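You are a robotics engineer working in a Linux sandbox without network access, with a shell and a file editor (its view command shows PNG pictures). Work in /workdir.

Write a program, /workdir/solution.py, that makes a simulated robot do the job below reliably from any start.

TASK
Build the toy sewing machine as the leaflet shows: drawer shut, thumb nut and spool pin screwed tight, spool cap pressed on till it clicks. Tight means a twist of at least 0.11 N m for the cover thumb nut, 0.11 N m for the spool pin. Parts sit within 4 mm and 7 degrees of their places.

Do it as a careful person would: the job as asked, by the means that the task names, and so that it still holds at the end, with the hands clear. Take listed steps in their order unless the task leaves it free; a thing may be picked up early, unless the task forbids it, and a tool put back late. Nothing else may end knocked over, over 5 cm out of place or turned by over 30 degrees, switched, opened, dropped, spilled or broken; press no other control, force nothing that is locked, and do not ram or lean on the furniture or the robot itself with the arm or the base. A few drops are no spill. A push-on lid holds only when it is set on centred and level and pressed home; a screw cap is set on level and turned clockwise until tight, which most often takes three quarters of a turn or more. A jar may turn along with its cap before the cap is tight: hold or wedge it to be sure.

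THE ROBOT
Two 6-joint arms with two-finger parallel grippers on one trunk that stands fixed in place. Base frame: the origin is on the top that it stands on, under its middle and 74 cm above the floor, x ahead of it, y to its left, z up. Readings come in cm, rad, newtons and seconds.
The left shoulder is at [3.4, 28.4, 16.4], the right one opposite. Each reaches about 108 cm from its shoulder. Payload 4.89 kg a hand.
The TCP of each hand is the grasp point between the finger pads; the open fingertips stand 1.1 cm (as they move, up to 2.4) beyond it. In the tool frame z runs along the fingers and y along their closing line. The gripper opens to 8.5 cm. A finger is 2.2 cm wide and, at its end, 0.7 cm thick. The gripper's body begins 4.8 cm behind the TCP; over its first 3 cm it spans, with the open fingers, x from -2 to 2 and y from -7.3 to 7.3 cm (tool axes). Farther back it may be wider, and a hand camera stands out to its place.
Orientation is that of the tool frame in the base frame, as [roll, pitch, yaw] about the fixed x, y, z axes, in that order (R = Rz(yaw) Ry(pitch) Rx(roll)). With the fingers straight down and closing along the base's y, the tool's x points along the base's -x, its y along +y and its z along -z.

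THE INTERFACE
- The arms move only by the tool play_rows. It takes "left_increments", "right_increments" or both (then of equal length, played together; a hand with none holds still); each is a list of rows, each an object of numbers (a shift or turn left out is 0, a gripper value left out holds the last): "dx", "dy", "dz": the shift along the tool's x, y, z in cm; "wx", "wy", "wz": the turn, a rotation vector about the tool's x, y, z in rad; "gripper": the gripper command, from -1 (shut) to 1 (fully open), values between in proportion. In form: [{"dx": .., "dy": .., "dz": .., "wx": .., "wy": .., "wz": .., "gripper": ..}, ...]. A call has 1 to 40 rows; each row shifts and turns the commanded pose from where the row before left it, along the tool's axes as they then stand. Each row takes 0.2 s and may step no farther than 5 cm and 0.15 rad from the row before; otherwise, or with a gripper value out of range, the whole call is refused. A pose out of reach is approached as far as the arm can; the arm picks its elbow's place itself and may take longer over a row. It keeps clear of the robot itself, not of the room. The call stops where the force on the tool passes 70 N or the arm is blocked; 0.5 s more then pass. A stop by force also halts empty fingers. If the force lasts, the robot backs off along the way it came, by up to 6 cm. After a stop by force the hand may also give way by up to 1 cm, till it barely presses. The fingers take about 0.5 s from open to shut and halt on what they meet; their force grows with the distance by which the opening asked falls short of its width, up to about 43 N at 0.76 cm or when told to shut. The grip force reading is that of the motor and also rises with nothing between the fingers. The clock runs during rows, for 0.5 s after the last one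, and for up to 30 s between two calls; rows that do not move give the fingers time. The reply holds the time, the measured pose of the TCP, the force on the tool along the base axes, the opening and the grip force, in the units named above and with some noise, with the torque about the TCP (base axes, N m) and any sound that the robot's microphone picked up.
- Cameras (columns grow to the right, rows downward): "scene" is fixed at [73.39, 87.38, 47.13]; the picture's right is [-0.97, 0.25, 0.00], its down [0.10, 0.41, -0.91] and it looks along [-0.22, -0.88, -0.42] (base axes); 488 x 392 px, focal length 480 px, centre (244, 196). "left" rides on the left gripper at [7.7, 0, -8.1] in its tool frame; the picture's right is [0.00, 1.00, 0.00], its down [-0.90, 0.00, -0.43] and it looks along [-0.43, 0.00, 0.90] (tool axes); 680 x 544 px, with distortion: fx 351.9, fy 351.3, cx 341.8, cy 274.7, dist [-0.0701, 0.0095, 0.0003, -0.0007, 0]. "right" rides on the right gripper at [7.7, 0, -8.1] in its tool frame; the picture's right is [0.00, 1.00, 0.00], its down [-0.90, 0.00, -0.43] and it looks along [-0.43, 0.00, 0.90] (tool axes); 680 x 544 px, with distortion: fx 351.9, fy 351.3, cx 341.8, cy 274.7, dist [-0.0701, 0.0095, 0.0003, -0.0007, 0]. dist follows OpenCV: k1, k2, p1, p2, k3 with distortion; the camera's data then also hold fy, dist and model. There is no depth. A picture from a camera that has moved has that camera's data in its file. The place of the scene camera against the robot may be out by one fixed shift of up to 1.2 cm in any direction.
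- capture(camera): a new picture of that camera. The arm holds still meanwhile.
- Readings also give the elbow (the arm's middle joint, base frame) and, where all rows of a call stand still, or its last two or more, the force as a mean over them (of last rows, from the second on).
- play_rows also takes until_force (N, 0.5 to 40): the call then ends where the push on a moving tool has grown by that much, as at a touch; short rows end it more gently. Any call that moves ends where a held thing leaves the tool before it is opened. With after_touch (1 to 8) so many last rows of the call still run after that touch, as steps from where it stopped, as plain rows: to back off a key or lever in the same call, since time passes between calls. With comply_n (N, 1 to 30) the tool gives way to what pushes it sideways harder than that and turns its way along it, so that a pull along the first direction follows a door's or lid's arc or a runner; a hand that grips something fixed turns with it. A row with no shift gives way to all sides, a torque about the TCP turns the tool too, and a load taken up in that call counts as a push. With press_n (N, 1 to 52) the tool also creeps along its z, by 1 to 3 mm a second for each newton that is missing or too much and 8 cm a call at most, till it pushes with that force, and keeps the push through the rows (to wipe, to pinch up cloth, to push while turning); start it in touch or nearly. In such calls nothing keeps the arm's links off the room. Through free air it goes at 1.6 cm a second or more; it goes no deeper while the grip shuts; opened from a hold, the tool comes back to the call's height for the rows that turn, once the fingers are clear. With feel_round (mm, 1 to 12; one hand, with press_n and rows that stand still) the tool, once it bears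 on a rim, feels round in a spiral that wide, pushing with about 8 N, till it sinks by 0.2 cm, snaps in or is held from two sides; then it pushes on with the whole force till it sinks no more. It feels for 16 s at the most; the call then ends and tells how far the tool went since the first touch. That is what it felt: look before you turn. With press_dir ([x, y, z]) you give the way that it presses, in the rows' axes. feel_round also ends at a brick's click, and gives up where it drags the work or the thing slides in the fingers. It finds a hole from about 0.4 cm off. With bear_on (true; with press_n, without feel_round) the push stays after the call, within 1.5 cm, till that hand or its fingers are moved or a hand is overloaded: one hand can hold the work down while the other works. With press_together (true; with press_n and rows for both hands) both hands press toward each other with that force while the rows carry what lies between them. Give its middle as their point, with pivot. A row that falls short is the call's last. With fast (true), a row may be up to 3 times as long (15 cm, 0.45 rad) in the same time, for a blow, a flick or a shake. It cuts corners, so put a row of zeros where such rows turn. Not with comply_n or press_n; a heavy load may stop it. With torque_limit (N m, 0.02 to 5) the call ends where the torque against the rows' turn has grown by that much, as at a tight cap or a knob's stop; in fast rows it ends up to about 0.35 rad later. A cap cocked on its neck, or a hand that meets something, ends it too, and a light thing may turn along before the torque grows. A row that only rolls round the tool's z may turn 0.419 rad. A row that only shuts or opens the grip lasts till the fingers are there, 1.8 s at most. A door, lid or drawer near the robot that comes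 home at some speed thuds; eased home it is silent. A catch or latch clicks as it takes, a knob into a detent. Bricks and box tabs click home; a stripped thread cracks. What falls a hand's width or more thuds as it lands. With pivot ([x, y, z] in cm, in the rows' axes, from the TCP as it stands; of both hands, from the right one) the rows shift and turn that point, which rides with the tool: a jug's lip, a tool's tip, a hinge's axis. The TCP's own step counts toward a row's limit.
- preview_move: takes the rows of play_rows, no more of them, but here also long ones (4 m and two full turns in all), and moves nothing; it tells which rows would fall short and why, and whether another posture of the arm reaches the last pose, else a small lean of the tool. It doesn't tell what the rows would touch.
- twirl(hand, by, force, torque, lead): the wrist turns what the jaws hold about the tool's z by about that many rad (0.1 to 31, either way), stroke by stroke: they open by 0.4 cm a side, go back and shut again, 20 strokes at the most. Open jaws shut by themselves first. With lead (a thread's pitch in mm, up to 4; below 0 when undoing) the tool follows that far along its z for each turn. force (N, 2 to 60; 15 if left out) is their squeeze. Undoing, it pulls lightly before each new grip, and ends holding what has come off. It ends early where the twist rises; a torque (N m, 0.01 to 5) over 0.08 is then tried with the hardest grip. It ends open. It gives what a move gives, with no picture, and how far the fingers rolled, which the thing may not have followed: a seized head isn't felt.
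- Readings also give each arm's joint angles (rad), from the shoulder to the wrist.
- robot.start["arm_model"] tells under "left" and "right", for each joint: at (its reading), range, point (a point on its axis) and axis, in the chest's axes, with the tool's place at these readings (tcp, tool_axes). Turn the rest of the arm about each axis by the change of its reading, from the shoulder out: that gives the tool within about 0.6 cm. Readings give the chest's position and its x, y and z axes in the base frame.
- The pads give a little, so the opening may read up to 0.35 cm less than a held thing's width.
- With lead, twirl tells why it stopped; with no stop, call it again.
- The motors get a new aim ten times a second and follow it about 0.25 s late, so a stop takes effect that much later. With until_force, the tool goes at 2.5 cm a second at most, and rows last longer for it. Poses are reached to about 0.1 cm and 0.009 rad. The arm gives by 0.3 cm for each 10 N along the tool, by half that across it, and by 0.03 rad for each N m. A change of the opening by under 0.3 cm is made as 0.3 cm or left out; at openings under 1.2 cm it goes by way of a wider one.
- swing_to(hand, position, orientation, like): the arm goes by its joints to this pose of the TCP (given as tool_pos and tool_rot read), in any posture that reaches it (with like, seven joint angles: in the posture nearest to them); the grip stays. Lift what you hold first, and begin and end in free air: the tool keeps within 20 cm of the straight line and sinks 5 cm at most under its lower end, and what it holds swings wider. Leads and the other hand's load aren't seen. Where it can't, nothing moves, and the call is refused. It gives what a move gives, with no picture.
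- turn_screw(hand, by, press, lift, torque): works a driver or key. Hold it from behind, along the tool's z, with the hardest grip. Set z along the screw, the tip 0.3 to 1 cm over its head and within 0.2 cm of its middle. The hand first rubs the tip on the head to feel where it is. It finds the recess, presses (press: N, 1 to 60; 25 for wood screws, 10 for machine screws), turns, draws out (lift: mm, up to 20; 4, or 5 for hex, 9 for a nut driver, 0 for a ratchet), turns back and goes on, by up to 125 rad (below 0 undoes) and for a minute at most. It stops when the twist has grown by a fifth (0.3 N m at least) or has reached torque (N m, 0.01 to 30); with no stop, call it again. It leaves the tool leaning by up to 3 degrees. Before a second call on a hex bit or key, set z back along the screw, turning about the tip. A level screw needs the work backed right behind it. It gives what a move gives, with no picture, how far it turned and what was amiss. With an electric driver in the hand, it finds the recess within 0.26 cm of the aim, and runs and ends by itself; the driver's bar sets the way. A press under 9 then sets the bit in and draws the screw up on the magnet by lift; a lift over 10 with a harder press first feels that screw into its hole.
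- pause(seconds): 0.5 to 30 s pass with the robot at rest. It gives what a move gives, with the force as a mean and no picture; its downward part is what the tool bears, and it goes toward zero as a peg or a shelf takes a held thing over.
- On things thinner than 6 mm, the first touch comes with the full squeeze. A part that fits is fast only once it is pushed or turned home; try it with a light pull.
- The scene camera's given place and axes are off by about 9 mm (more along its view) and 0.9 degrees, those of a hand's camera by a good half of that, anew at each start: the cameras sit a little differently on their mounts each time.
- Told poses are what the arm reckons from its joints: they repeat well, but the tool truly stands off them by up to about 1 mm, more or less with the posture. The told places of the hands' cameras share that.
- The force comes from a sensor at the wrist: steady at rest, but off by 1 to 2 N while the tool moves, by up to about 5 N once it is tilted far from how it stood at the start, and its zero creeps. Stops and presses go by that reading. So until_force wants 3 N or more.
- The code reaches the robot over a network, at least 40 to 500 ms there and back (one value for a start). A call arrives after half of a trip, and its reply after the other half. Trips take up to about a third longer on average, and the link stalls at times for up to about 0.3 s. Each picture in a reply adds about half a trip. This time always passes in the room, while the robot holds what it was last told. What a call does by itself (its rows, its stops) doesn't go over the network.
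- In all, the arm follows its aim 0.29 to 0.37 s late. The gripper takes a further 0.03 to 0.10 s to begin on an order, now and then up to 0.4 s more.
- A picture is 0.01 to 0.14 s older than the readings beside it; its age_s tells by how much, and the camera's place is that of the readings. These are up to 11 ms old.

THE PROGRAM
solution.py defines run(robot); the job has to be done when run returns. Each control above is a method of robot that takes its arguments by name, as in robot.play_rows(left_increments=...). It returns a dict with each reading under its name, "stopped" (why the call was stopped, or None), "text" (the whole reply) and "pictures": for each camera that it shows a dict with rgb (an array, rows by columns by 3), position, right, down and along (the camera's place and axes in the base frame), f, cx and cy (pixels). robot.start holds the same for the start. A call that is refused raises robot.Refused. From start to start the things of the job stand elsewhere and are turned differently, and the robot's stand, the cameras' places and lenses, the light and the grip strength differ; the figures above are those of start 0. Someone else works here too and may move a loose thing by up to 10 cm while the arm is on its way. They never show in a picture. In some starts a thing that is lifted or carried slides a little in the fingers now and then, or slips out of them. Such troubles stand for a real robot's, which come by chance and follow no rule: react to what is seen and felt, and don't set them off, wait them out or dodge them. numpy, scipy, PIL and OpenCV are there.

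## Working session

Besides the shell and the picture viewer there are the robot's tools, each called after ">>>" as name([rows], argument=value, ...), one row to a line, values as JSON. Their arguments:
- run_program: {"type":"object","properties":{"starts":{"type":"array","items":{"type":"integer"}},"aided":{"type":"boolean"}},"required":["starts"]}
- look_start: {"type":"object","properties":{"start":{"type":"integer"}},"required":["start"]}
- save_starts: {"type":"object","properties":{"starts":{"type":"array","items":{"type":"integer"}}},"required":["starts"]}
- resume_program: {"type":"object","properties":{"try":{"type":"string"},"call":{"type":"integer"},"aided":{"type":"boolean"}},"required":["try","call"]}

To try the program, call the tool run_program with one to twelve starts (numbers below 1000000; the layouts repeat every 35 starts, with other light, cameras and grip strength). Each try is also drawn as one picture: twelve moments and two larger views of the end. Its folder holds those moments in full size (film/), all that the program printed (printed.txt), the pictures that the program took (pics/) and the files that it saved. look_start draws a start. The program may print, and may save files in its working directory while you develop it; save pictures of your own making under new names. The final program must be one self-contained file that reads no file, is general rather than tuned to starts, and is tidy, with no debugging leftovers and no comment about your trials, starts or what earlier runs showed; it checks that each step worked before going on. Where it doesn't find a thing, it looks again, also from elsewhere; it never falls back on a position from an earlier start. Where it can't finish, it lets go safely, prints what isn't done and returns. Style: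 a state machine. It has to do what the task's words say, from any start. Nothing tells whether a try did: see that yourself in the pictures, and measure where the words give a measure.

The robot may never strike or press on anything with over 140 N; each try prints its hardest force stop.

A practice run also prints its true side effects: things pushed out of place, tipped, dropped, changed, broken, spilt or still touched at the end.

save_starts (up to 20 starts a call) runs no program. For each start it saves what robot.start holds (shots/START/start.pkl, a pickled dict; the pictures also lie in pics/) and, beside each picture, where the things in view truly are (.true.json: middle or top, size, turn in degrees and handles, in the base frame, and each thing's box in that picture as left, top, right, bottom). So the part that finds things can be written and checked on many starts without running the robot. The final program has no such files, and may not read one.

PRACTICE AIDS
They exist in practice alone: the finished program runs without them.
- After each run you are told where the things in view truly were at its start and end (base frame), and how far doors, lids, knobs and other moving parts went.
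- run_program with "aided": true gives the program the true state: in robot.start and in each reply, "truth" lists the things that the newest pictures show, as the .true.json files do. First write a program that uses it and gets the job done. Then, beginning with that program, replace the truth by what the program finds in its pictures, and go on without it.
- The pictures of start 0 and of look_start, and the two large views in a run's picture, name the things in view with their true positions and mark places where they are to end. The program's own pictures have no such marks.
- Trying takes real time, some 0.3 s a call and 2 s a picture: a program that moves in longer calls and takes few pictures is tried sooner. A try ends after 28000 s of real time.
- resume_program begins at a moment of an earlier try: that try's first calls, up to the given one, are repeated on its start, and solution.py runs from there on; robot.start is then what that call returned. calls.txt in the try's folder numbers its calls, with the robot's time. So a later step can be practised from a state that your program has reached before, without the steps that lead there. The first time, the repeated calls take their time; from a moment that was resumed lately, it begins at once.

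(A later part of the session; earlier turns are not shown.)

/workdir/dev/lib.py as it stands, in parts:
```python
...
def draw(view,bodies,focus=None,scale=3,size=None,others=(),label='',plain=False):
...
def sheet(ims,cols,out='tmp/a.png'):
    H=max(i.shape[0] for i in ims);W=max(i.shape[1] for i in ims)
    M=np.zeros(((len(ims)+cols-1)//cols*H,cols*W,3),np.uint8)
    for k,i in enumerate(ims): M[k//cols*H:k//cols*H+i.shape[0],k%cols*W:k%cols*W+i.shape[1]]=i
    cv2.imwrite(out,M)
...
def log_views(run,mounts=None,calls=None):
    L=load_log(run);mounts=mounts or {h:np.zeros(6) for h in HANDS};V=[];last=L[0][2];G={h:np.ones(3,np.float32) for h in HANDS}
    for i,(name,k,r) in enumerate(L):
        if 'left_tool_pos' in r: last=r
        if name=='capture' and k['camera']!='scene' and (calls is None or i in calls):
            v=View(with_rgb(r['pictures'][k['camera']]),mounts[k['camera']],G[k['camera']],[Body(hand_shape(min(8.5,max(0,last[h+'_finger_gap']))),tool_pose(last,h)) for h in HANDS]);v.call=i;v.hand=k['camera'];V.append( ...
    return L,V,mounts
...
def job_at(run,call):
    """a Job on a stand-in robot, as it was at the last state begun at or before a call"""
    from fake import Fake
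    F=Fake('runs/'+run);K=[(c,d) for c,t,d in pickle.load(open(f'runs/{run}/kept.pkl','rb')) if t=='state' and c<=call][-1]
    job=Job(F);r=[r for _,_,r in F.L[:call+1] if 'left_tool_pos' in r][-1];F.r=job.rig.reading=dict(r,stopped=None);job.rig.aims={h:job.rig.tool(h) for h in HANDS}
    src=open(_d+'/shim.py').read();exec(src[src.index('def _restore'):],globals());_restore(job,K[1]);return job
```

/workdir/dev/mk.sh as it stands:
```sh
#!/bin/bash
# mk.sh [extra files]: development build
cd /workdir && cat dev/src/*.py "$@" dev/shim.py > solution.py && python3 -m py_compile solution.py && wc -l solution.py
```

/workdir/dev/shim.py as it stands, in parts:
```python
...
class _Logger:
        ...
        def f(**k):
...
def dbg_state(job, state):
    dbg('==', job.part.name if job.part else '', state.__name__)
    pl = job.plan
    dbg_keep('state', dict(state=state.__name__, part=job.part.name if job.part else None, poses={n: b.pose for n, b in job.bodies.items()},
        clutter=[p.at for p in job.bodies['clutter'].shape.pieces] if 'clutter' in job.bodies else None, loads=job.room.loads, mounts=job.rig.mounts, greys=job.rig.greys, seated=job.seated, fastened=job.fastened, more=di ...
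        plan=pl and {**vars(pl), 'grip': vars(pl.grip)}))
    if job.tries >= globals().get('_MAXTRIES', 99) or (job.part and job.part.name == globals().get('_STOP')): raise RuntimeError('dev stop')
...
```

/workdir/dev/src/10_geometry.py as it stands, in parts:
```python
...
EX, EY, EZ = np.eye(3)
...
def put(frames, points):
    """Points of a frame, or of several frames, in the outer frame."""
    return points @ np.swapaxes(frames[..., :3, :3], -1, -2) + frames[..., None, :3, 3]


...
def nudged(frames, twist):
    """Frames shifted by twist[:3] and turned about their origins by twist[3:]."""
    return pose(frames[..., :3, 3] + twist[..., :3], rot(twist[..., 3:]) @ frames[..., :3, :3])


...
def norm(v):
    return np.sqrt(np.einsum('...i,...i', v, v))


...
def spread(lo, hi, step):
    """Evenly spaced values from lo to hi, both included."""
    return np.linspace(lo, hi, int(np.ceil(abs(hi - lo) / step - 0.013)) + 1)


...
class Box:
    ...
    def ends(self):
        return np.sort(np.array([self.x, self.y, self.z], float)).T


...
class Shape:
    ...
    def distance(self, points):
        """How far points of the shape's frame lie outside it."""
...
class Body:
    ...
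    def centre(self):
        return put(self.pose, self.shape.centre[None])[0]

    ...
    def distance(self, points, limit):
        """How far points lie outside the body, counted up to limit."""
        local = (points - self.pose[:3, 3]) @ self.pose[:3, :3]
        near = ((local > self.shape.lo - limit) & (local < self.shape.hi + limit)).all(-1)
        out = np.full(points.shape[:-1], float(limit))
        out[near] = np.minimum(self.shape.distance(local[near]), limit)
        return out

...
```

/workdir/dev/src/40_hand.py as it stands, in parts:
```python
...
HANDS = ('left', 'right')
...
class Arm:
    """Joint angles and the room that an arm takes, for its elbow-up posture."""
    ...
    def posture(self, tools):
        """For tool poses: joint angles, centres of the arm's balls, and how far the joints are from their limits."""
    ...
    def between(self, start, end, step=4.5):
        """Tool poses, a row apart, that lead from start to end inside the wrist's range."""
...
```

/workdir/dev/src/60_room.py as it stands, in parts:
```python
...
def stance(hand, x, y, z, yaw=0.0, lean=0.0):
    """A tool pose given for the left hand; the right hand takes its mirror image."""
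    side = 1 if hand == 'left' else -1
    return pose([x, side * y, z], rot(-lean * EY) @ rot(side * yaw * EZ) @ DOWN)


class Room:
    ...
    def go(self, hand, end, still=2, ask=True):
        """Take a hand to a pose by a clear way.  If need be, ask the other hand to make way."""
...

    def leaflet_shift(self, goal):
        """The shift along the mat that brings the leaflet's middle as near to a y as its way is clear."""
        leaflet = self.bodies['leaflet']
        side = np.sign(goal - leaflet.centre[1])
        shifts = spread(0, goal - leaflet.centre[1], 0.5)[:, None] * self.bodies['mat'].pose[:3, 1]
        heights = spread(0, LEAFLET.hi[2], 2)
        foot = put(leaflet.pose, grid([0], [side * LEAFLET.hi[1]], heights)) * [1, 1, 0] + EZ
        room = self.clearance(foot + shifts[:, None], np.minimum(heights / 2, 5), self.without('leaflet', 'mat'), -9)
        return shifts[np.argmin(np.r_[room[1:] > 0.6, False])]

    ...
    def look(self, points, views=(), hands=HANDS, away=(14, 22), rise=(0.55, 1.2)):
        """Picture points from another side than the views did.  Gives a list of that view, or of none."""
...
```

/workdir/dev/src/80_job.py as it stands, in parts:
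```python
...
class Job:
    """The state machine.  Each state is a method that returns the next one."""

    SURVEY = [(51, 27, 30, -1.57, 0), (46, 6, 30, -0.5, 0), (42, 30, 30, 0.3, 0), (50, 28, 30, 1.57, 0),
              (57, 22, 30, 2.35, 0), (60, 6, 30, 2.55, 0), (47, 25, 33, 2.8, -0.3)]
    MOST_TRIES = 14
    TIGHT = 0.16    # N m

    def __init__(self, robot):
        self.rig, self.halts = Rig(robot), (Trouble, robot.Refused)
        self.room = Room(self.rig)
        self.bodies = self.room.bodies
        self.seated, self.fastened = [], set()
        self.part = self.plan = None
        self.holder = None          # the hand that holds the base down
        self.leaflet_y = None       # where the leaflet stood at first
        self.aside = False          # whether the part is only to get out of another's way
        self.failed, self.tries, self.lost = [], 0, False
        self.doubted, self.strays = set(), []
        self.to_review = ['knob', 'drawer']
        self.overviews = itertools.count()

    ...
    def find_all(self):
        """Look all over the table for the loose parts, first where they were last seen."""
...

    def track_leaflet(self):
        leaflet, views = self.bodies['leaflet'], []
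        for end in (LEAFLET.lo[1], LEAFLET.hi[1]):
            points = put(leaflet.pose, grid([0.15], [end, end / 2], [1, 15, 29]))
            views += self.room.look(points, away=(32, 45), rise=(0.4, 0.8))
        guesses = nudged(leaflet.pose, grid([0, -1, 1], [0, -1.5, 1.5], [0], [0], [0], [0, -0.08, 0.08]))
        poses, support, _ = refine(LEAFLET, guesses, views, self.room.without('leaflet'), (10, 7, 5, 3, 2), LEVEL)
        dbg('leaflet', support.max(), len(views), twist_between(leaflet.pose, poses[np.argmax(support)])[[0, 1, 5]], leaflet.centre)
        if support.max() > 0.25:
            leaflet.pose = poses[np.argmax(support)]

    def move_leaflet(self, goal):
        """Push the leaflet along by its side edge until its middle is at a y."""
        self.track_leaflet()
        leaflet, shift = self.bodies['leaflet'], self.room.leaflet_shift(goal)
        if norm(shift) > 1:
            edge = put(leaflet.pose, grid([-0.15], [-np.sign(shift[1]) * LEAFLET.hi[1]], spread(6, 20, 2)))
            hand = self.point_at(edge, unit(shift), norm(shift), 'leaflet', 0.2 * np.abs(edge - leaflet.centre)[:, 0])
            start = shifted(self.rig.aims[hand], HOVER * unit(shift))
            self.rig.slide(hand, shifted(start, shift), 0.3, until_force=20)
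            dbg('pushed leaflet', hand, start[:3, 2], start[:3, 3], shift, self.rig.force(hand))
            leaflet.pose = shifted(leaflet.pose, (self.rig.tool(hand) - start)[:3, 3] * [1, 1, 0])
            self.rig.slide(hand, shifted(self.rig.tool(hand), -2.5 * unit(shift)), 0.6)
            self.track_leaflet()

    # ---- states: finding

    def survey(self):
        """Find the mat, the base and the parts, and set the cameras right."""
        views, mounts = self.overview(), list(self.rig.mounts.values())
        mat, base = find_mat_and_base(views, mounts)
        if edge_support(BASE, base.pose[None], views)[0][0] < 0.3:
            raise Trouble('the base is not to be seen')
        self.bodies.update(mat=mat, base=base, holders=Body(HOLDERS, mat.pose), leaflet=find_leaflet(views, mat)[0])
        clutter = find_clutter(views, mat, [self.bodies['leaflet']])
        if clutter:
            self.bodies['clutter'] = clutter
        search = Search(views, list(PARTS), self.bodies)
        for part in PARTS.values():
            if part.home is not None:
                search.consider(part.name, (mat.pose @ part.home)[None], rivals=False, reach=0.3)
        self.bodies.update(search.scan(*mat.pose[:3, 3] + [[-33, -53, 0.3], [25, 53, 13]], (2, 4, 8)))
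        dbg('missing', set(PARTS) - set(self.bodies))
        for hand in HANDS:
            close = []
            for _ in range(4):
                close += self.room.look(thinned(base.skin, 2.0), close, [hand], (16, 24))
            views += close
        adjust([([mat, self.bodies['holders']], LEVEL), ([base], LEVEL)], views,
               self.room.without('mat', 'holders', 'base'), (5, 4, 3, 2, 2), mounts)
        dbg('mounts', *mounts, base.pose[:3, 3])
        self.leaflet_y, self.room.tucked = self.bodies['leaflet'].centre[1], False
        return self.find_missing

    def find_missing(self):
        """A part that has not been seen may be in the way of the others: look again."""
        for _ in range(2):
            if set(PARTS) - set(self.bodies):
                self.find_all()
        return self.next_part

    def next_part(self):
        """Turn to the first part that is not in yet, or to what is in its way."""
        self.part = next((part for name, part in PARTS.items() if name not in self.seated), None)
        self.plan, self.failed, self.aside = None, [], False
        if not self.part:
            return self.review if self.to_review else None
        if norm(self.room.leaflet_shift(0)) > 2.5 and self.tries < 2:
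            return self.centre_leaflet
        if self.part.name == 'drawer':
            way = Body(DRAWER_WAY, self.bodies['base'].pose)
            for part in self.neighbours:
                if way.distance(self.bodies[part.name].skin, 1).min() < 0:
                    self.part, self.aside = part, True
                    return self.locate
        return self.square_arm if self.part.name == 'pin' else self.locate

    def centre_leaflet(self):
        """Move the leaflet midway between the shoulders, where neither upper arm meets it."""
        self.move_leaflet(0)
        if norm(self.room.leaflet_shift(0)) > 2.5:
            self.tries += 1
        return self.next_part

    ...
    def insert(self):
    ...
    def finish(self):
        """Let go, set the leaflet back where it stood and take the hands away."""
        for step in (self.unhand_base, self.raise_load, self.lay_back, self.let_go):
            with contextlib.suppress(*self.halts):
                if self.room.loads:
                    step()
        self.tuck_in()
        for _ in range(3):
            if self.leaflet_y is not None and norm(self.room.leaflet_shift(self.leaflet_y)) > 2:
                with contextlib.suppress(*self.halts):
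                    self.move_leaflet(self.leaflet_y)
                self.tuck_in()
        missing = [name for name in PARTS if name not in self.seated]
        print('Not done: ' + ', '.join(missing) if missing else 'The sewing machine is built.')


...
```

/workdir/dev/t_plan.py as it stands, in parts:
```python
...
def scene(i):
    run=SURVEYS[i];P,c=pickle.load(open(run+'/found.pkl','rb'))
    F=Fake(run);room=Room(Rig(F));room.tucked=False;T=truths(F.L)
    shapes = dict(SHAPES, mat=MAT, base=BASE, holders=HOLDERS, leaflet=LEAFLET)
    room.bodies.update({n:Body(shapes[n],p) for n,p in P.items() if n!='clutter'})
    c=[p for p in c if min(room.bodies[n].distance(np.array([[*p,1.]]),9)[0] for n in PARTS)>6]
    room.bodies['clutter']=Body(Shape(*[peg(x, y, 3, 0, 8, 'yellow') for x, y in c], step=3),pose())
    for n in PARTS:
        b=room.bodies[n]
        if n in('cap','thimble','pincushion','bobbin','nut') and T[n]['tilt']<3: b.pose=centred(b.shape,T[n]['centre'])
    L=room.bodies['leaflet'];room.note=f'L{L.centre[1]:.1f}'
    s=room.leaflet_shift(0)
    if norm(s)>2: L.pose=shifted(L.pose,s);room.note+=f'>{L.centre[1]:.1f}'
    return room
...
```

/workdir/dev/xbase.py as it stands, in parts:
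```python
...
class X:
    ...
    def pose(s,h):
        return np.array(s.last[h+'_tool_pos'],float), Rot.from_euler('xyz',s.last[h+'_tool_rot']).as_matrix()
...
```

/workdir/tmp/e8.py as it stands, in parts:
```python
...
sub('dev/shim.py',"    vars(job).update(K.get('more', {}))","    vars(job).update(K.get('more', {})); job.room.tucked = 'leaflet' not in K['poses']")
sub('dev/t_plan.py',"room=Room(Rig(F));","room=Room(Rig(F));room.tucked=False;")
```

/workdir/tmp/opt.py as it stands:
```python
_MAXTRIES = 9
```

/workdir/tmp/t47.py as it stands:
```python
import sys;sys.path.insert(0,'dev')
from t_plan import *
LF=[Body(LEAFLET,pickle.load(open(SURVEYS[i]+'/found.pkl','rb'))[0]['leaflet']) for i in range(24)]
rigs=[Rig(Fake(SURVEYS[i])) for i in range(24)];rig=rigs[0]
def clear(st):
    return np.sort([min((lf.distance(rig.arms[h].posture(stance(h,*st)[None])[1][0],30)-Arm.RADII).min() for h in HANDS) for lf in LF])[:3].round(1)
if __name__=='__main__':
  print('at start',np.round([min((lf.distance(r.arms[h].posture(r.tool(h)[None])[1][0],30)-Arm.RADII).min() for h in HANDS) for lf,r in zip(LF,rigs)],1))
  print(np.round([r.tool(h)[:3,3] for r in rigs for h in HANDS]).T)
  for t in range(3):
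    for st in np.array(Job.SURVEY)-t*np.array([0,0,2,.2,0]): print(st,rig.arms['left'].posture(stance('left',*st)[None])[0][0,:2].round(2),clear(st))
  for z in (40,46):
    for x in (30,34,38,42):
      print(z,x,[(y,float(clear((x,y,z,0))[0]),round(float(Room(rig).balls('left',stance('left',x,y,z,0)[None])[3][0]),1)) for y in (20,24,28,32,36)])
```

```bash
cd /workdir && sed -n 15,52p dev/lib.py && cat > tmp/t50.py <<'E'
import sys;sys.path.insert(0,'dev')
from t_plan import *
run=sys.argv[1];job=job_at(run,int(sys.argv[2]));V=log_views('runs/'+run,job.rig.mounts,eval(sys.argv[3]))
V=list(V.values()) if isinstance(V,dict) else V
sheet([draw(v,[job.bodies['leaflet']],scale=1) for v in V],2)
E
python3 tmp/t50.py 024_start4 69 "[67,69]"
```

```text
def draw(view,bodies,focus=None,scale=3,size=None,others=(),label='',plain=False):
    im=np.ascontiguousarray(view.rgb[:,:,::-1])
    x0=y0=0
    if focus is not None:
        px=view.project(focus.skin)[0];c=(px.min(0)+px.max(0))/2;r=min(np.ptp(px,axis=0).max()/2*1.15+8,340)
        x0,y0=int(c[0]-r),int(c[1]-r);n=int(2*r)
        im=cv2.warpAffine(im,np.float32([[1,0,-x0],[0,1,-y0]]),(n,n))
        if size: scale=size/n
    im=cv2.resize(im,None,fx=scale,fy=scale,interpolation=cv2.INTER_CUBIC)
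    for b in ([] if plain else bodies):
        m=match_edges(view,b.shape,b.pose[None],2,[o for o in list(bodies)+list(others) if o is not b])
        for p,q in zip((view.project(m.point)[0]-[x0,y0]+0.5)*scale-0.5,m.support()):
            cv2.circle(im,(int(round(p[0])),int(round(p[1]))),1 if scale>1.4 else 0,(0,255,0) if q>0.3 else (255,0,255),-1)
    cv2.putText(im,label,(3,13),0,0.45,(0,0,0),3);cv2.putText(im,label,(3,13),0,0.45,(0,255,255),1)
    return im
def sheet(ims,cols,out='tmp/a.png'):
    H=max(i.shape[0] for i in ims);W=max(i.shape[1] for i in ims)
    M=np.zeros(((len(ims)+cols-1)//cols*H,cols*W,3),np.uint8)
    for k,i in enumerate(ims): M[k//cols*H:k//cols*H+i.shape[0],k%cols*W:k%cols*W+i.shape[1]]=i
    cv2.imwrite(out,M)
def centred(shape,c,R=np.eye(3)): return pose(c,R)@pose(-shape.centre)
def yawR(d): return rot(EZ*np.radians(d))
def load_log(run):
    L=pickle.load(open(run+'/log.pkl','rb'))
    files=sorted(f for f in glob.glob(run+'/pics/*.png'))
    files.sort(key=lambda f:int(os.path.basename(f).split('_')[0]))
    q={c:[f for f in files if f.endswith(c+'.png')] for c in('left','right','scene')}
    for name,k,r in L:
        for c,p in r.get('pictures',{}).items(): p['file']=q[c].pop(0) if q[c] else None
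    return L
def with_rgb(p): return dict(p,rgb=np.ascontiguousarray(cv2.imread(p['file'])[:,:,::-1]) if p.get('file') else np.zeros((544,680,3),np.uint8))
def log_views(run,mounts=None,calls=None):
    L=load_log(run);mounts=mounts or {h:np.zeros(6) for h in HANDS};V=[];last=L[0][2];G={h:np.ones(3,np.float32) for h in HANDS}
    for i,(name,k,r) in enumerate(L):
        if 'left_tool_pos' in r: last=r
        if name=='capture' and k['camera']!='scene' and (calls is None or i in calls):
            v=View(with_rgb(r['pictures'][k['camera']]),mounts[k['camera']],G[k['camera']],[Body(hand_shape(min(8.5,max(0,last[h+'_finger_gap']))),tool_pose(last,h)) for h in HANDS]);v.call=i;v.hand=k['camera'];V.append(v)
    return L,V,mountsTraceback (most recent call last):
  File "/workdir/tmp/t50.py", line 5, in <module>
    sheet([draw(v,[job.bodies['leaflet']],scale=1) for v in V],2)
           ~~~~^^^^^^^^^^^^^^^^^^^^^^^^^^^^^^^^^^^
  File "/workdir/dev/lib.py", line 16, in draw
    im=np.ascontiguousarray(view.rgb[:,:,::-1])
                            ^^^^^^^^
AttributeError: 'list' object has no attribute 'rgb'
```

View /workdir/tmp/a.png

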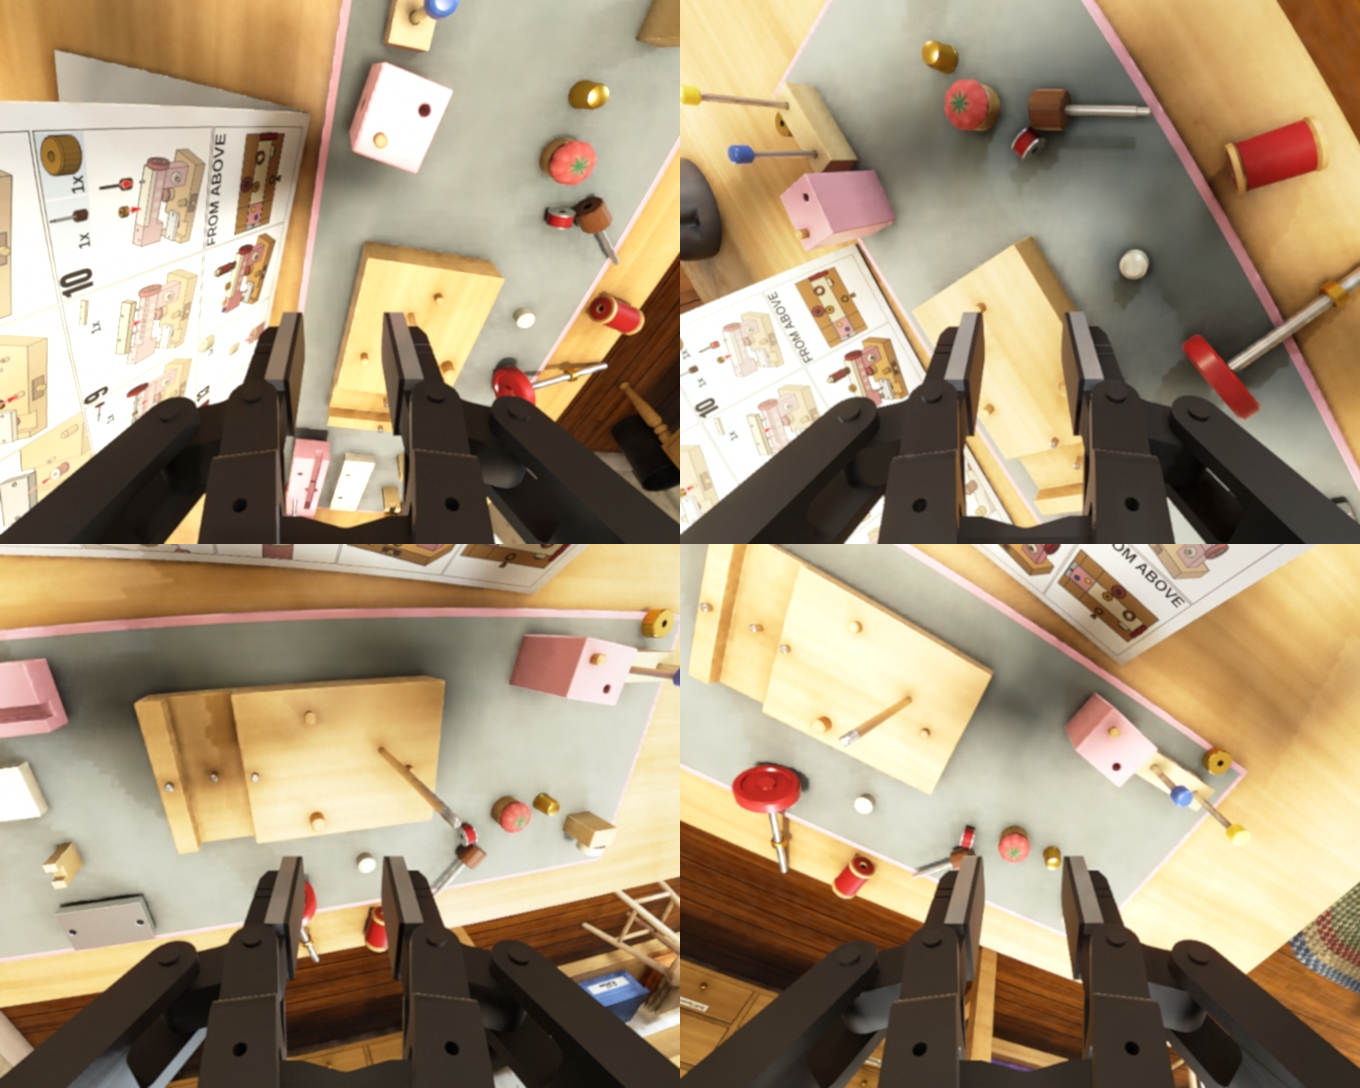

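```bash
cd /workdir && cat > tmp/t50.py <<'E'
import sys;sys.path.insert(0,'dev')
from t_plan import *
run=sys.argv[1];ims=[]
for c in eval(sys.argv[2]):
    job=job_at(run,c);V=log_views('runs/'+run,job.rig.mounts,range(c+1))[1][-2:]
    ims+=[cv2.resize(draw(v,[job.bodies['leaflet']],scale=1.5),(680,544),interpolation=cv2.INTER_AREA) for v in V]
sheet(ims,2)
E
python3 tmp/t50.py 024_start4 "[58,69]"
```

```text
(no output)
```

View /workdir/tmp/a.png

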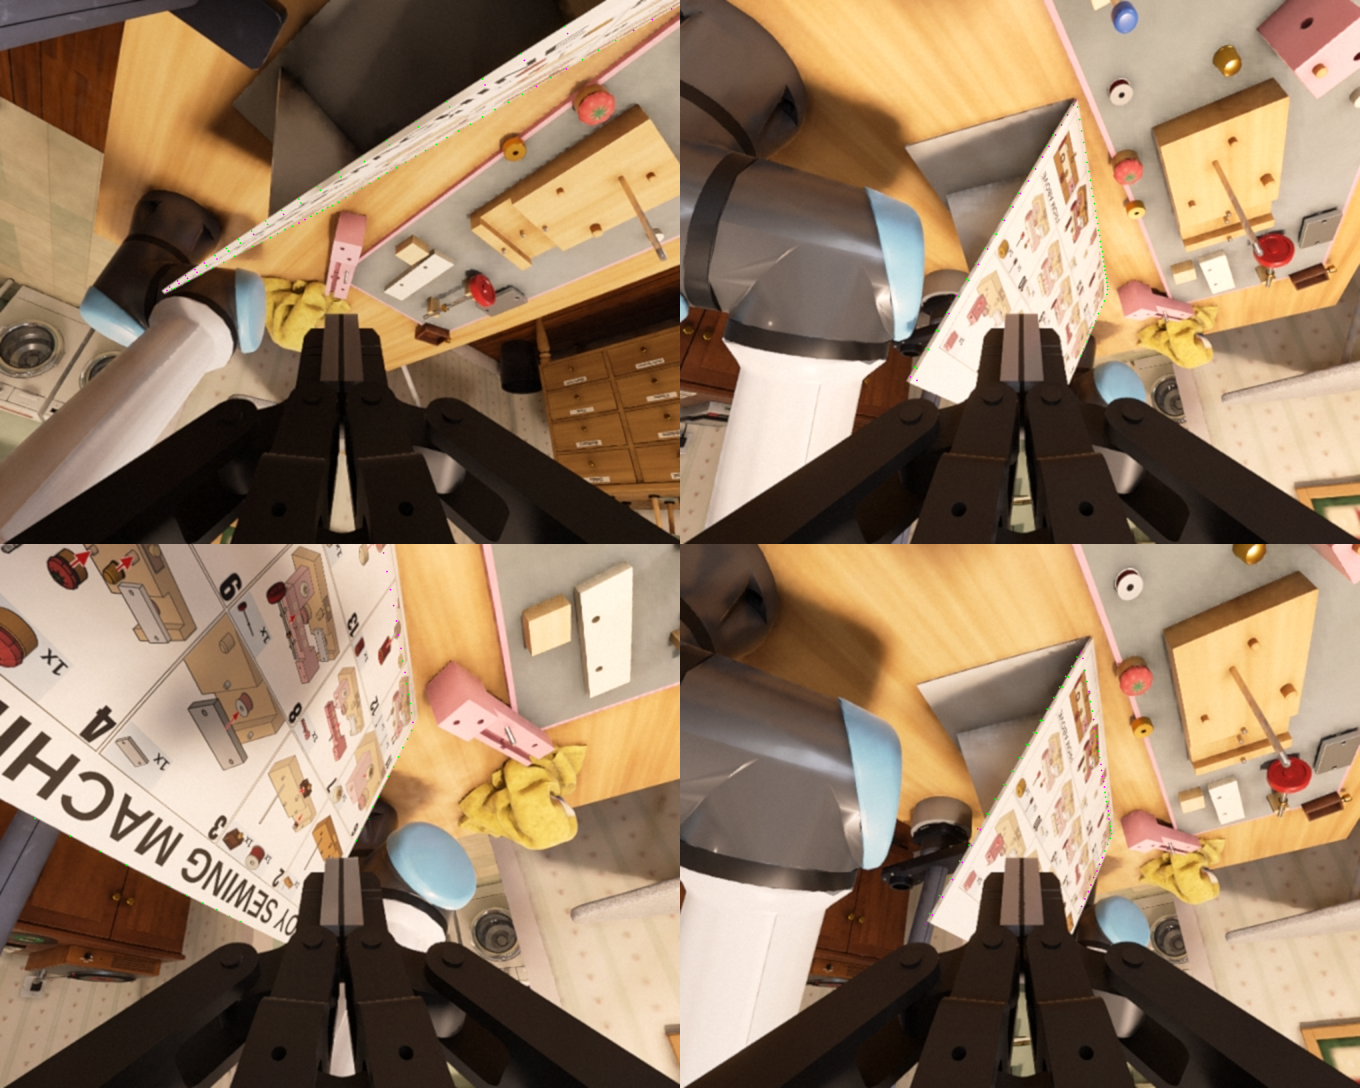

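```bash
cd /workdir && cat > tmp/t51.py <<'E'
import sys;sys.path.insert(0,'tmp');sys.path.insert(0,'dev')
from t47 import *
S=[(62,36,10),(56,46,10),(42,48,10)]
B=np.array([rig.arms[h].posture(np.array([stance(h,*s) for s in S]))[1] for h in HANDS])
for i,lf in enumerate(LF):
    ys=np.arange(-6,6.1,1.5);f=lambda y:(lf.distance(B-EY*(y-lf.centre[1]),30)-Arm.RADII).min()
    print(i,lf.centre[:2].round(1),round(np.arctan2(-lf.pose[0,1],lf.pose[1,1]),2),round(f(lf.centre[1]),1),np.round([f(y) for y in ys],1))
E
python3 tmp/t51.py
```

```text
0 [18.6  4.8] -0.05 -2.2 [-4.1 -2.8 -1.4 -0.1  1.1  0.4 -0.9 -2.  -3.1]
1 [21.2 -8.4] -0.13 -4.4 [-3.3 -2.1 -0.8  0.6  1.9  2.4  1.2  0.2 -0.6]
2 [21.8  1.1] 0.04 1.6 [-1.5 -0.4  0.8  2.   2.5  1.2  0.  -1.  -2.1]
3 [21.4  1. ] 0.08 1.2 [-1.3 -0.4  0.8  2.1  2.2  0.8 -0.5 -1.7 -2.6]
4 [19.5  9.6] -0.09 -3.7 [-4.  -2.7 -1.2  0.   1.3  1.2  0.  -1.3 -2.6]
5 [20.3 -5. ] -0.11 -2.9 [-3.7 -2.4 -1.1  0.3  1.6  1.8  0.5 -0.8 -1.8]
6 [19.9  2.9] 0.03 -0.8 [-2.7 -1.4 -0.4  0.8  1.9  0.5 -0.9 -2.1 -3. ]
7 [20.   0.4] 0.08 1.2 [-2.4 -1.2  0.2  1.3  1.6  0.3 -1.1 -2.4 -3.6]
8 [20.8  5.1] 0.01 -1.6 [-2.4 -1.  -0.   1.1  2.3  1.  -0.2 -1.3 -2.4]
9 [22.8 11.5] 0.06 -3.4 [-0.4  0.4  1.5  2.7  2.8  1.6  0.5 -0.5 -1.7]
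10 [20.  -6.9] -0.02 -3.5 [-2.8 -1.9 -0.7  0.6  1.9  0.8 -0.4 -1.5 -2.7]
11 [24.8 -2.6] -0.02 2.4 [0.1 1.  2.1 3.2 4.2 3.6 2.5 1.5 0.8]
12 [22.3 -5.6] 0.09 -0.1 [-0.3  0.5  1.5  2.7  2.5  1.2 -0.1 -1.2 -2. ]
13 [20.6  2.9] 0.08 -0.7 [-1.9 -0.8  0.5  1.7  1.9  0.5 -0.9 -2.1 -3.2]
14 [21.2  0.2] 0.11 1.8 [-1.  -0.1  1.   2.2  2.   0.6 -0.8 -2.1 -3.2]
15 [21.9  6.7] 0.08 -2.6 [-0.9 -0.   1.1  2.4  2.4  1.1 -0.2 -1.3 -2.1]
16 [21.6  4.2] 0.07 -1.2 [-1.3 -0.3  0.9  2.2  2.3  0.9 -0.3 -1.5 -2.3]
17 [22.9  1. ] 0.0 2.5 [-1.1 -0.   1.2  2.2  3.3  2.2  1.2 -0.1 -1.2]
18 [22.3 -2. ] -0.06 1.0 [-1.9 -0.8  0.2  1.4  2.6  2.4  1.2  0.  -0.9]
19 [23.7 10.1] 0.0 -1.3 [-0.5  0.4  1.6  2.7  3.8  2.7  1.6  0.4 -0.5]
20 [21.7  5.4] -0.07 -0.9 [-2.3 -1.4 -0.3  1.   2.3  2.2  0.9 -0.2 -1.2]
21 [24.5  9. ] -0.02 -0.1 [-0.1  0.8  2.   3.   4.1  3.4  2.3  1.3  0.5]
22 [21.5 -2.7] 0.15 1.7 [-0.1  0.6  1.5  2.7  2.   0.7 -0.7 -2.1 -3.3]
23 [20.2  0.5] 0.09 1.2 [-2.1 -1.   0.3  1.6  1.6  0.4 -1.  -2.4 -3.6]
```

```bash
cd /workdir && cat > tmp/e9.py <<'E'
from dev.ed import *
sub(60,'''    def leaflet_shift(self, goal):''','''    def leaflet_place(self):
        """The nearest y for the leaflet's middle that leaves both upper arms room to reach the mat's ends."""
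        leaflet, shifts = self.bodies['leaflet'], spread(-20, 20, 0.25)
        balls = np.vstack([self.rig.arms[hand].posture(stance(hand, x, y, 10)[None])[1]
                           for hand in HANDS for x, y in ((62, 36), (56, 46), (42, 48))])
        room = (leaflet.distance(balls - shifts[:, None, None, None] * EY, 9) - Arm.RADII).min((1, 2))
        return leaflet.centre[1] + shifts[np.argmax(np.minimum(room, self.AMPLE) - 0.01 * np.abs(shifts))]

    def leaflet_shift(self, goal):''')
between(80,"    def track_leaflet(self):","        guesses = nudged(leaflet.pose",'''    def track_leaflet(self):
        leaflet, views = self.bodies['leaflet'], []
        for hand in HANDS:
            with contextlib.suppress(Trouble):
                self.room.go(hand, stance(hand, *self.READING))
                views.append(self.rig.look(hand))
''')
sub(80,"    MOST_TRIES = 14\n","    READING = (42, 20, 34, 3.1, -0.55)\n    MOST_TRIES = 14\n")
sub(80,"""        if norm(self.room.leaflet_shift(0)) > 2.5 and self.tries < 2:
""","""        if self.leaflet_moves < 5 and norm(self.room.leaflet_shift(self.room.leaflet_place())) > 0.9:
""")
sub(80,"""        self.move_leaflet(0)
        if norm(self.room.leaflet_shift(0)) > 2.5:
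            self.tries += 1
""","""        self.leaflet_moves += 1
        self.move_leaflet(self.room.leaflet_place())
""")
sub(80,"""        self.track_leaflet()
        leaflet, shift = self.bodies['leaflet'], self.room.leaflet_shift(goal)
        if norm(shift) > 1:
""","""        leaflet, shift = self.bodies['leaflet'], self.room.leaflet_shift(goal)
""")
import re
f='dev/src/80_job.py';s=open(f).read();i=s.index("            edge = put(leaflet.pose");j=s.index("    # ---- states: finding")
open(f,'w').write(s[:i]+re.sub(r'(?m)^    ','',s[i:j])+s[j:])
sub(80,"""        self.leaflet_y, self.room.tucked =""","""        self.track_leaflet()
        self.leaflet_y, self.room.tucked =""")
sub(80,"""        self.aside = False          #""","""        self.leaflet_moves = 0
        self.aside = False          #""")
sub(80,"""                    self.move_leaflet(self.leaflet_y)
""","""                    self.track_leaflet()
                    self.move_leaflet(self.leaflet_y)
""")
sub(80,"if self.leaflet_y is not None and norm","if self.leaflet_moves and norm")
sub(80,"""        self.find_all()
        return self.locate
""","""        self.track_leaflet()
        self.find_all()
        return self.next_part
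""")
sub('dev/shim.py',"leaflet_y=job.leaflet_y,","leaflet_y=job.leaflet_y, leaflet_moves=job.leaflet_moves,")
sub('dev/t_plan.py',"s=room.leaflet_shift(0)\n    if norm(s)>2:","s=room.leaflet_shift(room.leaflet_place())\n    if norm(s)>0.9:")
E
python3 -c "exec(open('tmp/e9.py').read())" && cat > tmp/x2.py <<'E'
Job.locate = lambda self: None
E
dev/mk.sh tmp/opt.py tmp/x2.py; grep -n "def move_leaflet" -A14 dev/src/80_job.py
```

```text
2639 solution.py
216:    def move_leaflet(self, goal):
217-        """Push the leaflet along by its side edge until its middle is at a y."""
218-        leaflet, shift = self.bodies['leaflet'], self.room.leaflet_shift(goal)
219-        edge = put(leaflet.pose, grid([-0.15], [-np.sign(shift[1]) * LEAFLET.hi[1]], spread(6, 20, 2)))
220-        hand = self.point_at(edge, unit(shift), norm(shift), 'leaflet', 0.2 * np.abs(edge - leaflet.centre)[:, 0])
221-        start = shifted(self.rig.aims[hand], HOVER * unit(shift))
222-        self.rig.slide(hand, shifted(start, shift), 0.3, until_force=20)
223-        dbg('pushed leaflet', hand, start[:3, 2], start[:3, 3], shift, self.rig.force(hand))
224-        leaflet.pose = shifted(leaflet.pose, (self.rig.tool(hand) - start)[:3, 3] * [1, 1, 0])
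225-        self.rig.slide(hand, shifted(self.rig.tool(hand), -2.5 * unit(shift)), 0.6)
226-        self.track_leaflet()
227-
228-    # ---- states: finding
229-
230-    def survey(self):
```

```bash
cd /workdir && python3 -c "
from dev.ed import *
sub(80,'''self.room.leaflet_shift(goal)
        edge''','''self.room.leaflet_shift(goal)
        if norm(shift) < 0.5:
            return
        edge''')" && dev/mk.sh tmp/opt.py tmp/x2.py
```

```text
2641 solution.py
```

>>> run_program(starts=[4,1,10,12], aided=true)

```text
start 4: the program ran to its end; ended at 187 s after 63 calls; force stops 0; side effects: none; picture: runs/025_start4/film.png
truly, at the start (base frame, cm): toy drawer middle [61.4, -32.7, 2.0], turned 106.0 degrees; toy bobbin middle [37.6, 22.0, 1.6], turned -88.0 degrees; toy needle plate middle [59.5, -15.0, 2.2], turned 90.0 degrees; toy thimble middle [47.1, 20.4, 2.1], turned 103.0 degrees; toy pincushion middle [35.7, 13.0, 2.5], turned -66.0 degrees; toy pillar middle [53.0, 21.1, 4.9], turned -151.0 degrees; tension knob middle [57.4, 36.5, 4.0], turned 90.0 degrees; toy arm middle [32.2, -26.8, 3.2], turned -63.0 degrees; handwheel shaft middle [52.0, -19.9, 4.1], turned 90.0 degrees; top cover middle [44.1, -21.1, 1.7], turned 96.0 degrees; needle bar middle [39.0, 32.4, 6.0], turned 90.0 degrees; presser bar middle [39.0, 37.6, 6.7], turned 90.0 degrees; toy spool middle [67.0, 34.4, 1.5], turned -92.0 degrees; cover thumb nut middle [34.8, 4.4, 1.7], turned 45.0 degrees; spool pin middle [65.0, 19.5, 1.2], turned 26.0 degrees; spool cap middle [60.1, 9.6, 1.7], turned -141.0 degrees
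truly, at the end (base frame, cm): toy drawer middle [61.4, -32.7, 2.0], turned 106.0 degrees; toy bobbin middle [37.6, 22.0, 1.6], turned -88.0 degrees; toy needle plate middle [59.5, -15.0, 2.2], turned 90.0 degrees; toy thimble middle [47.1, 20.4, 2.1], turned 103.0 degrees; toy pincushion middle [35.7, 13.0, 2.5], turned -66.0 degrees; toy pillar middle [53.0, 21.1, 4.9], turned -151.0 degrees; tension knob middle [57.4, 36.5, 4.0], turned 90.0 degrees; toy arm middle [32.2, -26.8, 3.2], turned -63.0 degrees; handwheel shaft middle [52.0, -19.9, 4.1], turned 90.0 degrees; top cover middle [44.1, -21.1, 1.7], turned 96.0 degrees; needle bar middle [39.0, 32.4, 6.0], turned 90.0 degrees; presser bar middle [39.0, 37.6, 6.7], turned 90.0 degrees; toy spool middle [67.0, 34.4, 1.5], turned -92.0 degrees; cover thumb nut middle [34.8, 4.4, 1.7], turned 45.0 degrees; spool pin middle [65.0, 19.5, 1.2], turned 26.0 degrees; spool cap middle [60.1, 9.6, 1.7], turned -141.0 degrees
Not done: bobbin, drawer, plate, pincushion, thimble, pillar, knob, arm, shaft, cover, nut, pin, needle bar, presser bar, spool, cap
calls 64 cpu 32

start 1: the program ran to its end; ended at 174 s after 63 calls; force stops 0; side effects: none; picture: runs/025_start1/film.png
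truly, at the start (base frame, cm): toy drawer middle [55.3, -47.1, 2.0], turned -85.0 degrees; toy bobbin middle [63.2, -2.8, 1.6], turned -59.0 degrees; toy needle plate middle [59.5, -30.0, 2.2], turned 90.0 degrees; toy thimble middle [44.1, 24.9, 2.1], turned 176.0 degrees; toy pincushion middle [60.8, 27.4, 2.5], turned -82.0 degrees; toy pillar middle [38.4, 11.4, 4.9], turned -12.0 degrees; tension knob middle [57.4, 21.5, 4.0], turned 90.0 degrees; toy arm middle [28.6, -42.9, 3.4], turned 147.0 degrees; handwheel shaft middle [52.0, -34.9, 4.1], turned 90.0 degrees; top cover middle [45.5, -38.0, 1.7], turned 90.0 degrees; needle bar middle [39.0, 17.4, 6.0], turned 90.0 degrees; presser bar middle [39.0, 22.6, 6.7], turned 90.0 degrees; toy spool middle [55.3, 9.8, 3.2], turned -127.0 degrees; cover thumb nut middle [50.4, 26.7, 1.7], turned 82.0 degrees; spool pin middle [58.4, 1.0, 2.2], turned -157.0 degrees; spool cap middle [56.8, -20.5, 1.7], turned 110.0 degrees
truly, at the end (base frame, cm): toy drawer middle [55.3, -47.1, 2.0], turned -85.0 degrees; toy bobbin middle [63.2, -2.8, 1.6], turned -59.0 degrees; toy needle plate middle [59.5, -30.0, 2.2], turned 90.0 degrees; toy thimble middle [44.1, 24.9, 2.1], turned 176.0 degrees; toy pincushion middle [60.8, 27.4, 2.5], turned -82.0 degrees; toy pillar middle [38.4, 11.4, 4.9], turned -12.0 degrees; tension knob middle [57.4, 21.5, 4.0], turned 90.0 degrees; toy arm middle [28.6, -42.9, 3.4], turned 147.0 degrees; handwheel shaft middle [52.0, -34.9, 4.1], turned 90.0 degrees; top cover middle [45.5, -38.0, 1.7], turned 90.0 degrees; needle bar middle [39.0, 17.4, 6.0], turned 90.0 degrees; presser bar middle [39.0, 22.6, 6.7], turned 90.0 degrees; toy spool middle [55.3, 9.8, 3.2], turned -127.0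 degrees; cover thumb nut middle [50.4, 26.7, 1.7], turned 82.0 degrees; spool pin middle [58.4, 1.0, 2.2], turned -157.0 degrees; spool cap middle [56.8, -20.5, 1.7], turned 110.0 degrees
Not done: bobbin, drawer, plate, pincushion, thimble, pillar, knob, arm, shaft, cover, nut, pin, needle bar, presser bar, spool, cap
calls 64 cpu 29

start 10: the program ran to its end; ended at 167 s after 63 calls; force stops 0; side effects: none; picture: runs/025_start10/film.png
truly, at the start (base frame, cm): toy drawer middle [62.8, -28.9, 2.0], turned -116.0 degrees; toy bobbin middle [61.9, 27.9, 1.6], turned -105.0 degrees; toy needle plate middle [59.5, -20.0, 2.2], turned 90.0 degrees; toy thimble middle [31.8, 33.3, 1.0], turned -92.0 degrees; toy pincushion middle [43.7, 36.0, 2.5], turned -160.0 degrees; toy pillar middle [39.5, 18.0, 4.9], turned 90.0 degrees; tension knob middle [57.4, 31.5, 4.0], turned 90.0 degrees; toy arm middle [38.5, -25.6, 4.6], turned 90.0 degrees; handwheel shaft middle [52.0, -24.9, 4.1], turned 90.0 degrees; top cover middle [45.5, -28.0, 1.7], turned 90.0 degrees; needle bar middle [39.0, 27.4, 6.0], turned 90.0 degrees; presser bar middle [39.0, 32.6, 6.7], turned 90.0 degrees; toy spool middle [45.4, 16.7, 3.2], turned -87.0 degrees; cover thumb nut middle [54.9, 12.6, 1.7], turned 87.0 degrees; spool pin middle [53.5, 20.2, 2.2], turned 120.0 degrees; spool cap middle [62.3, 2.6, 1.7], turned -10.0 degrees
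truly, at the end (base frame, cm): toy drawer middle [62.8, -28.9, 2.0], turned -116.0 degrees; toy bobbin middle [61.9, 27.9, 1.6], turned -105.0 degrees; toy needle plate middle [59.5, -20.0, 2.2], turned 90.0 degrees; toy thimble middle [31.8, 33.3, 1.0], turned -92.0 degrees; toy pincushion middle [43.7, 36.0, 2.5], turned -160.0 degrees; toy pillar middle [39.5, 18.0, 4.9], turned 90.0 degrees; tension knob middle [57.4, 31.5, 4.0], turned 90.0 degrees; toy arm middle [38.5, -25.6, 4.6], turned 90.0 degrees; handwheel shaft middle [52.0, -24.9, 4.1], turned 90.0 degrees; top cover middle [45.5, -28.0, 1.7], turned 90.0 degrees; needle bar middle [39.0, 27.4, 6.0], turned 90.0 degrees; presser bar middle [39.0, 32.6, 6.7], turned 90.0 degrees; toy spool middle [45.4, 16.7, 3.2], turned -87.0 degrees; cover thumb nut middle [54.9, 12.6, 1.7], turned 87.0 degrees; spool pin middle [53.5, 20.2, 2.2], turned 120.0 degrees; spool cap middle [62.3, 2.6, 1.7], turned -10.0 degrees
Not done: bobbin, drawer, plate, pincushion, thimble, pillar, knob, arm, shaft, cover, nut, pin, needle bar, presser bar, spool, cap
calls 64 cpu 31

start 12: the program ran to its end; ended at 175 s after 63 calls; force stops 0; side effects: none; picture: runs/025_start12/film.png
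truly, at the start (base frame, cm): toy drawer middle [57.1, -39.3, 1.7], turned -44.0 degrees; toy bobbin middle [33.4, 24.5, 1.0], turned 91.0 degrees; toy needle plate middle [59.5, -20.0, 2.2], turned 90.0 degrees; toy thimble middle [66.6, -2.4, 0.9], turned 87.0 degrees; toy pincushion middle [54.7, 15.8, 2.5], turned -26.0 degrees; toy pillar middle [50.2, 29.2, 4.9], turned -57.0 degrees; tension knob middle [57.4, 31.5, 4.0], turned 90.0 degrees; toy arm middle [38.0, -29.5, 4.6], turned 87.0 degrees; handwheel shaft middle [52.0, -24.9, 4.1], turned 90.0 degrees; top cover middle [45.5, -28.0, 1.7], turned 90.0 degrees; needle bar middle [39.0, 27.4, 6.0], turned 90.0 degrees; presser bar middle [39.0, 32.6, 6.7], turned 90.0 degrees; toy spool middle [56.6, -12.6, 3.2], turned -44.0 degrees; cover thumb nut middle [42.8, 34.2, 1.7], turned 167.0 degrees; spool pin middle [63.3, 36.1, 2.2], turned -101.0 degrees; spool cap middle [59.5, 7.1, 1.7], turned 78.0 degrees
truly, at the end (base frame, cm): toy drawer middle [57.1, -39.3, 1.7], turned -44.0 degrees; toy bobbin middle [33.4, 24.5, 1.0], turned 91.0 degrees; toy needle plate middle [59.5, -20.0, 2.2], turned 90.0 degrees; toy thimble middle [66.6, -2.4, 0.9], turned 87.0 degrees; toy pincushion middle [54.7, 15.8, 2.5], turned -26.0 degrees; toy pillar middle [50.2, 29.2, 4.9], turned -57.0 degrees; tension knob middle [57.4, 31.5, 4.0], turned 90.0 degrees; toy arm middle [38.0, -29.5, 4.6], turned 87.0 degrees; handwheel shaft middle [52.0, -24.9, 4.1], turned 90.0 degrees; top cover middle [45.5, -28.0, 1.7], turned 90.0 degrees; needle bar middle [39.0, 27.4, 6.0], turned 90.0 degrees; presser bar middle [39.0, 32.6, 6.7], turned 90.0 degrees; toy spool middle [56.6, -12.6, 3.2], turned -44.0 degrees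; cover thumb nut middle [42.8, 34.2, 1.7], turned 167.0 degrees; spool pin middle [63.3, 36.1, 2.2], turned -101.0 degrees; spool cap middle [59.5, 7.1, 1.7], turned 78.0 degrees
Not done: bobbin, drawer, plate, pincushion, thimble, pillar, knob, arm, shaft, cover, nut, pin, needle bar, presser bar, spool, cap
calls 64 cpu 38
```

```bash
cd /workdir; for s in 4 1 10 12; do echo $s; grep -v "==" runs/025_start$s/notes.txt | cut -c1-150 | grep -v mounts; done; python3 tmp/t50.py 025_start4 "[47,54]"; python3 -c "
import cv2;cv2.imwrite('tmp/a.png',cv2.imread('tmp/a.png')[:544])"
```

```text
4
[32 28s] missing set()
[50 31s] leaflet 0.000 0 [0. 0. 0.] [19.511  9.627 13.28 ]
[53 32s] pushed leaflet left [-0.435  0.    -0.901] [20.705 31.445 17.727] [ 0.006 -9.    -0.001] [ 0.16  0.87 -0.14]
[56 32s] leaflet 0.000 0 [0. 0. 0.] [19.545  0.672 13.28 ]
[58 32s] leaflet 0.000 0 [0. 0. 0.] [19.545  0.672 13.28 ]
[61 32s] pushed leaflet right [-0.434  0.    -0.901] [ 20.87  -21.221  10.802] [-0.006  8.955  0.001] [ 1.4  -1.25  0.15]
[63 32s] leaflet 0.000 0 [0. 0. 0.] [19.585  9.563 13.28 ]
1
[32 24s] missing set()
[50 28s] leaflet 0.000 0 [0. 0. 0.] [21.263 -8.426 13.279]
[53 29s] pushed leaflet right [-0.435  0.001 -0.9  ] [ 21.864 -30.293  10.806] [-0.002  8.5    0.   ] [-0.57 -1.7  -0.22]
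[56 29s] leaflet 0.000 0 [0. 0. 0.] [21.239 -0.043 13.279]
[58 29s] leaflet 0.000 0 [0. 0. 0.] [21.239 -0.043 13.279]
[61 29s] pushed leaflet left [-0.435 -0.    -0.901] [22.15  21.876 19.485] [ 0.002 -8.383 -0.   ] [0.58 0.36 0.11]
[63 29s] leaflet 0.000 0 [0. 0. 0.] [21.249 -8.349 13.279]
10
[32 27s] missing set()
[50 30s] leaflet 0.000 0 [0. 0. 0.] [19.67  -6.814 13.283]
[53 31s] pushed leaflet right [-0.435 -0.    -0.901] [ 20.2   -28.566  14.293] [ 0.013  7.    -0.   ] [-0.19 -1.68 -0.63]
[56 31s] leaflet 0.000 0 [0. 0. 0.] [19.72   0.042 13.283]
[58 31s] leaflet 0.000 0 [0. 0. 0.] [19.72   0.042 13.283]
[61 31s] pushed leaflet left [-0.436  0.001 -0.9  ] [20.711 21.806 16.014] [-0.013 -6.856  0.   ] [-0.86  1.13  0.98]
[63 31s] leaflet 0.000 0 [0. 0. 0.] [19.709 -6.794 13.283]
12
[32 33s] missing set()
[50 37s] leaflet 0.000 0 [0. 0. 0.] [22.321 -5.613 13.277]
[53 38s] pushed leaflet right [-0.436 -0.    -0.9  ] [ 23.502 -27.417  17.749] [ 0.004  3.5   -0.   ] [0.31 0.54 1.44]
[56 38s] leaflet 0.000 0 [0. 0. 0.] [22.339 -2.155 13.277]
[58 38s] leaflet 0.000 0 [0. 0. 0.] [22.339 -2.155 13.277]
[61 38s] pushed leaflet left [-0.435  0.    -0.9  ] [23.657 19.731 10.803] [-0.004 -3.457  0.   ] [-1.35  0.88  2.53]
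[63 38s] leaflet 0.000 0 [0. 0. 0.] [22.402 -5.666 13.277]Traceback (most recent call last):
  File "/workdir/tmp/t50.py", line 6, in <module>
    ims+=[cv2.resize(draw(v,[job.bodies['leaflet']],scale=1.5),(680,544),interpolation=cv2.INTER_AREA) for v in V]
                             ~~~~~~~~~~^^^^^^^^^^^
KeyError: 'leaflet'
```

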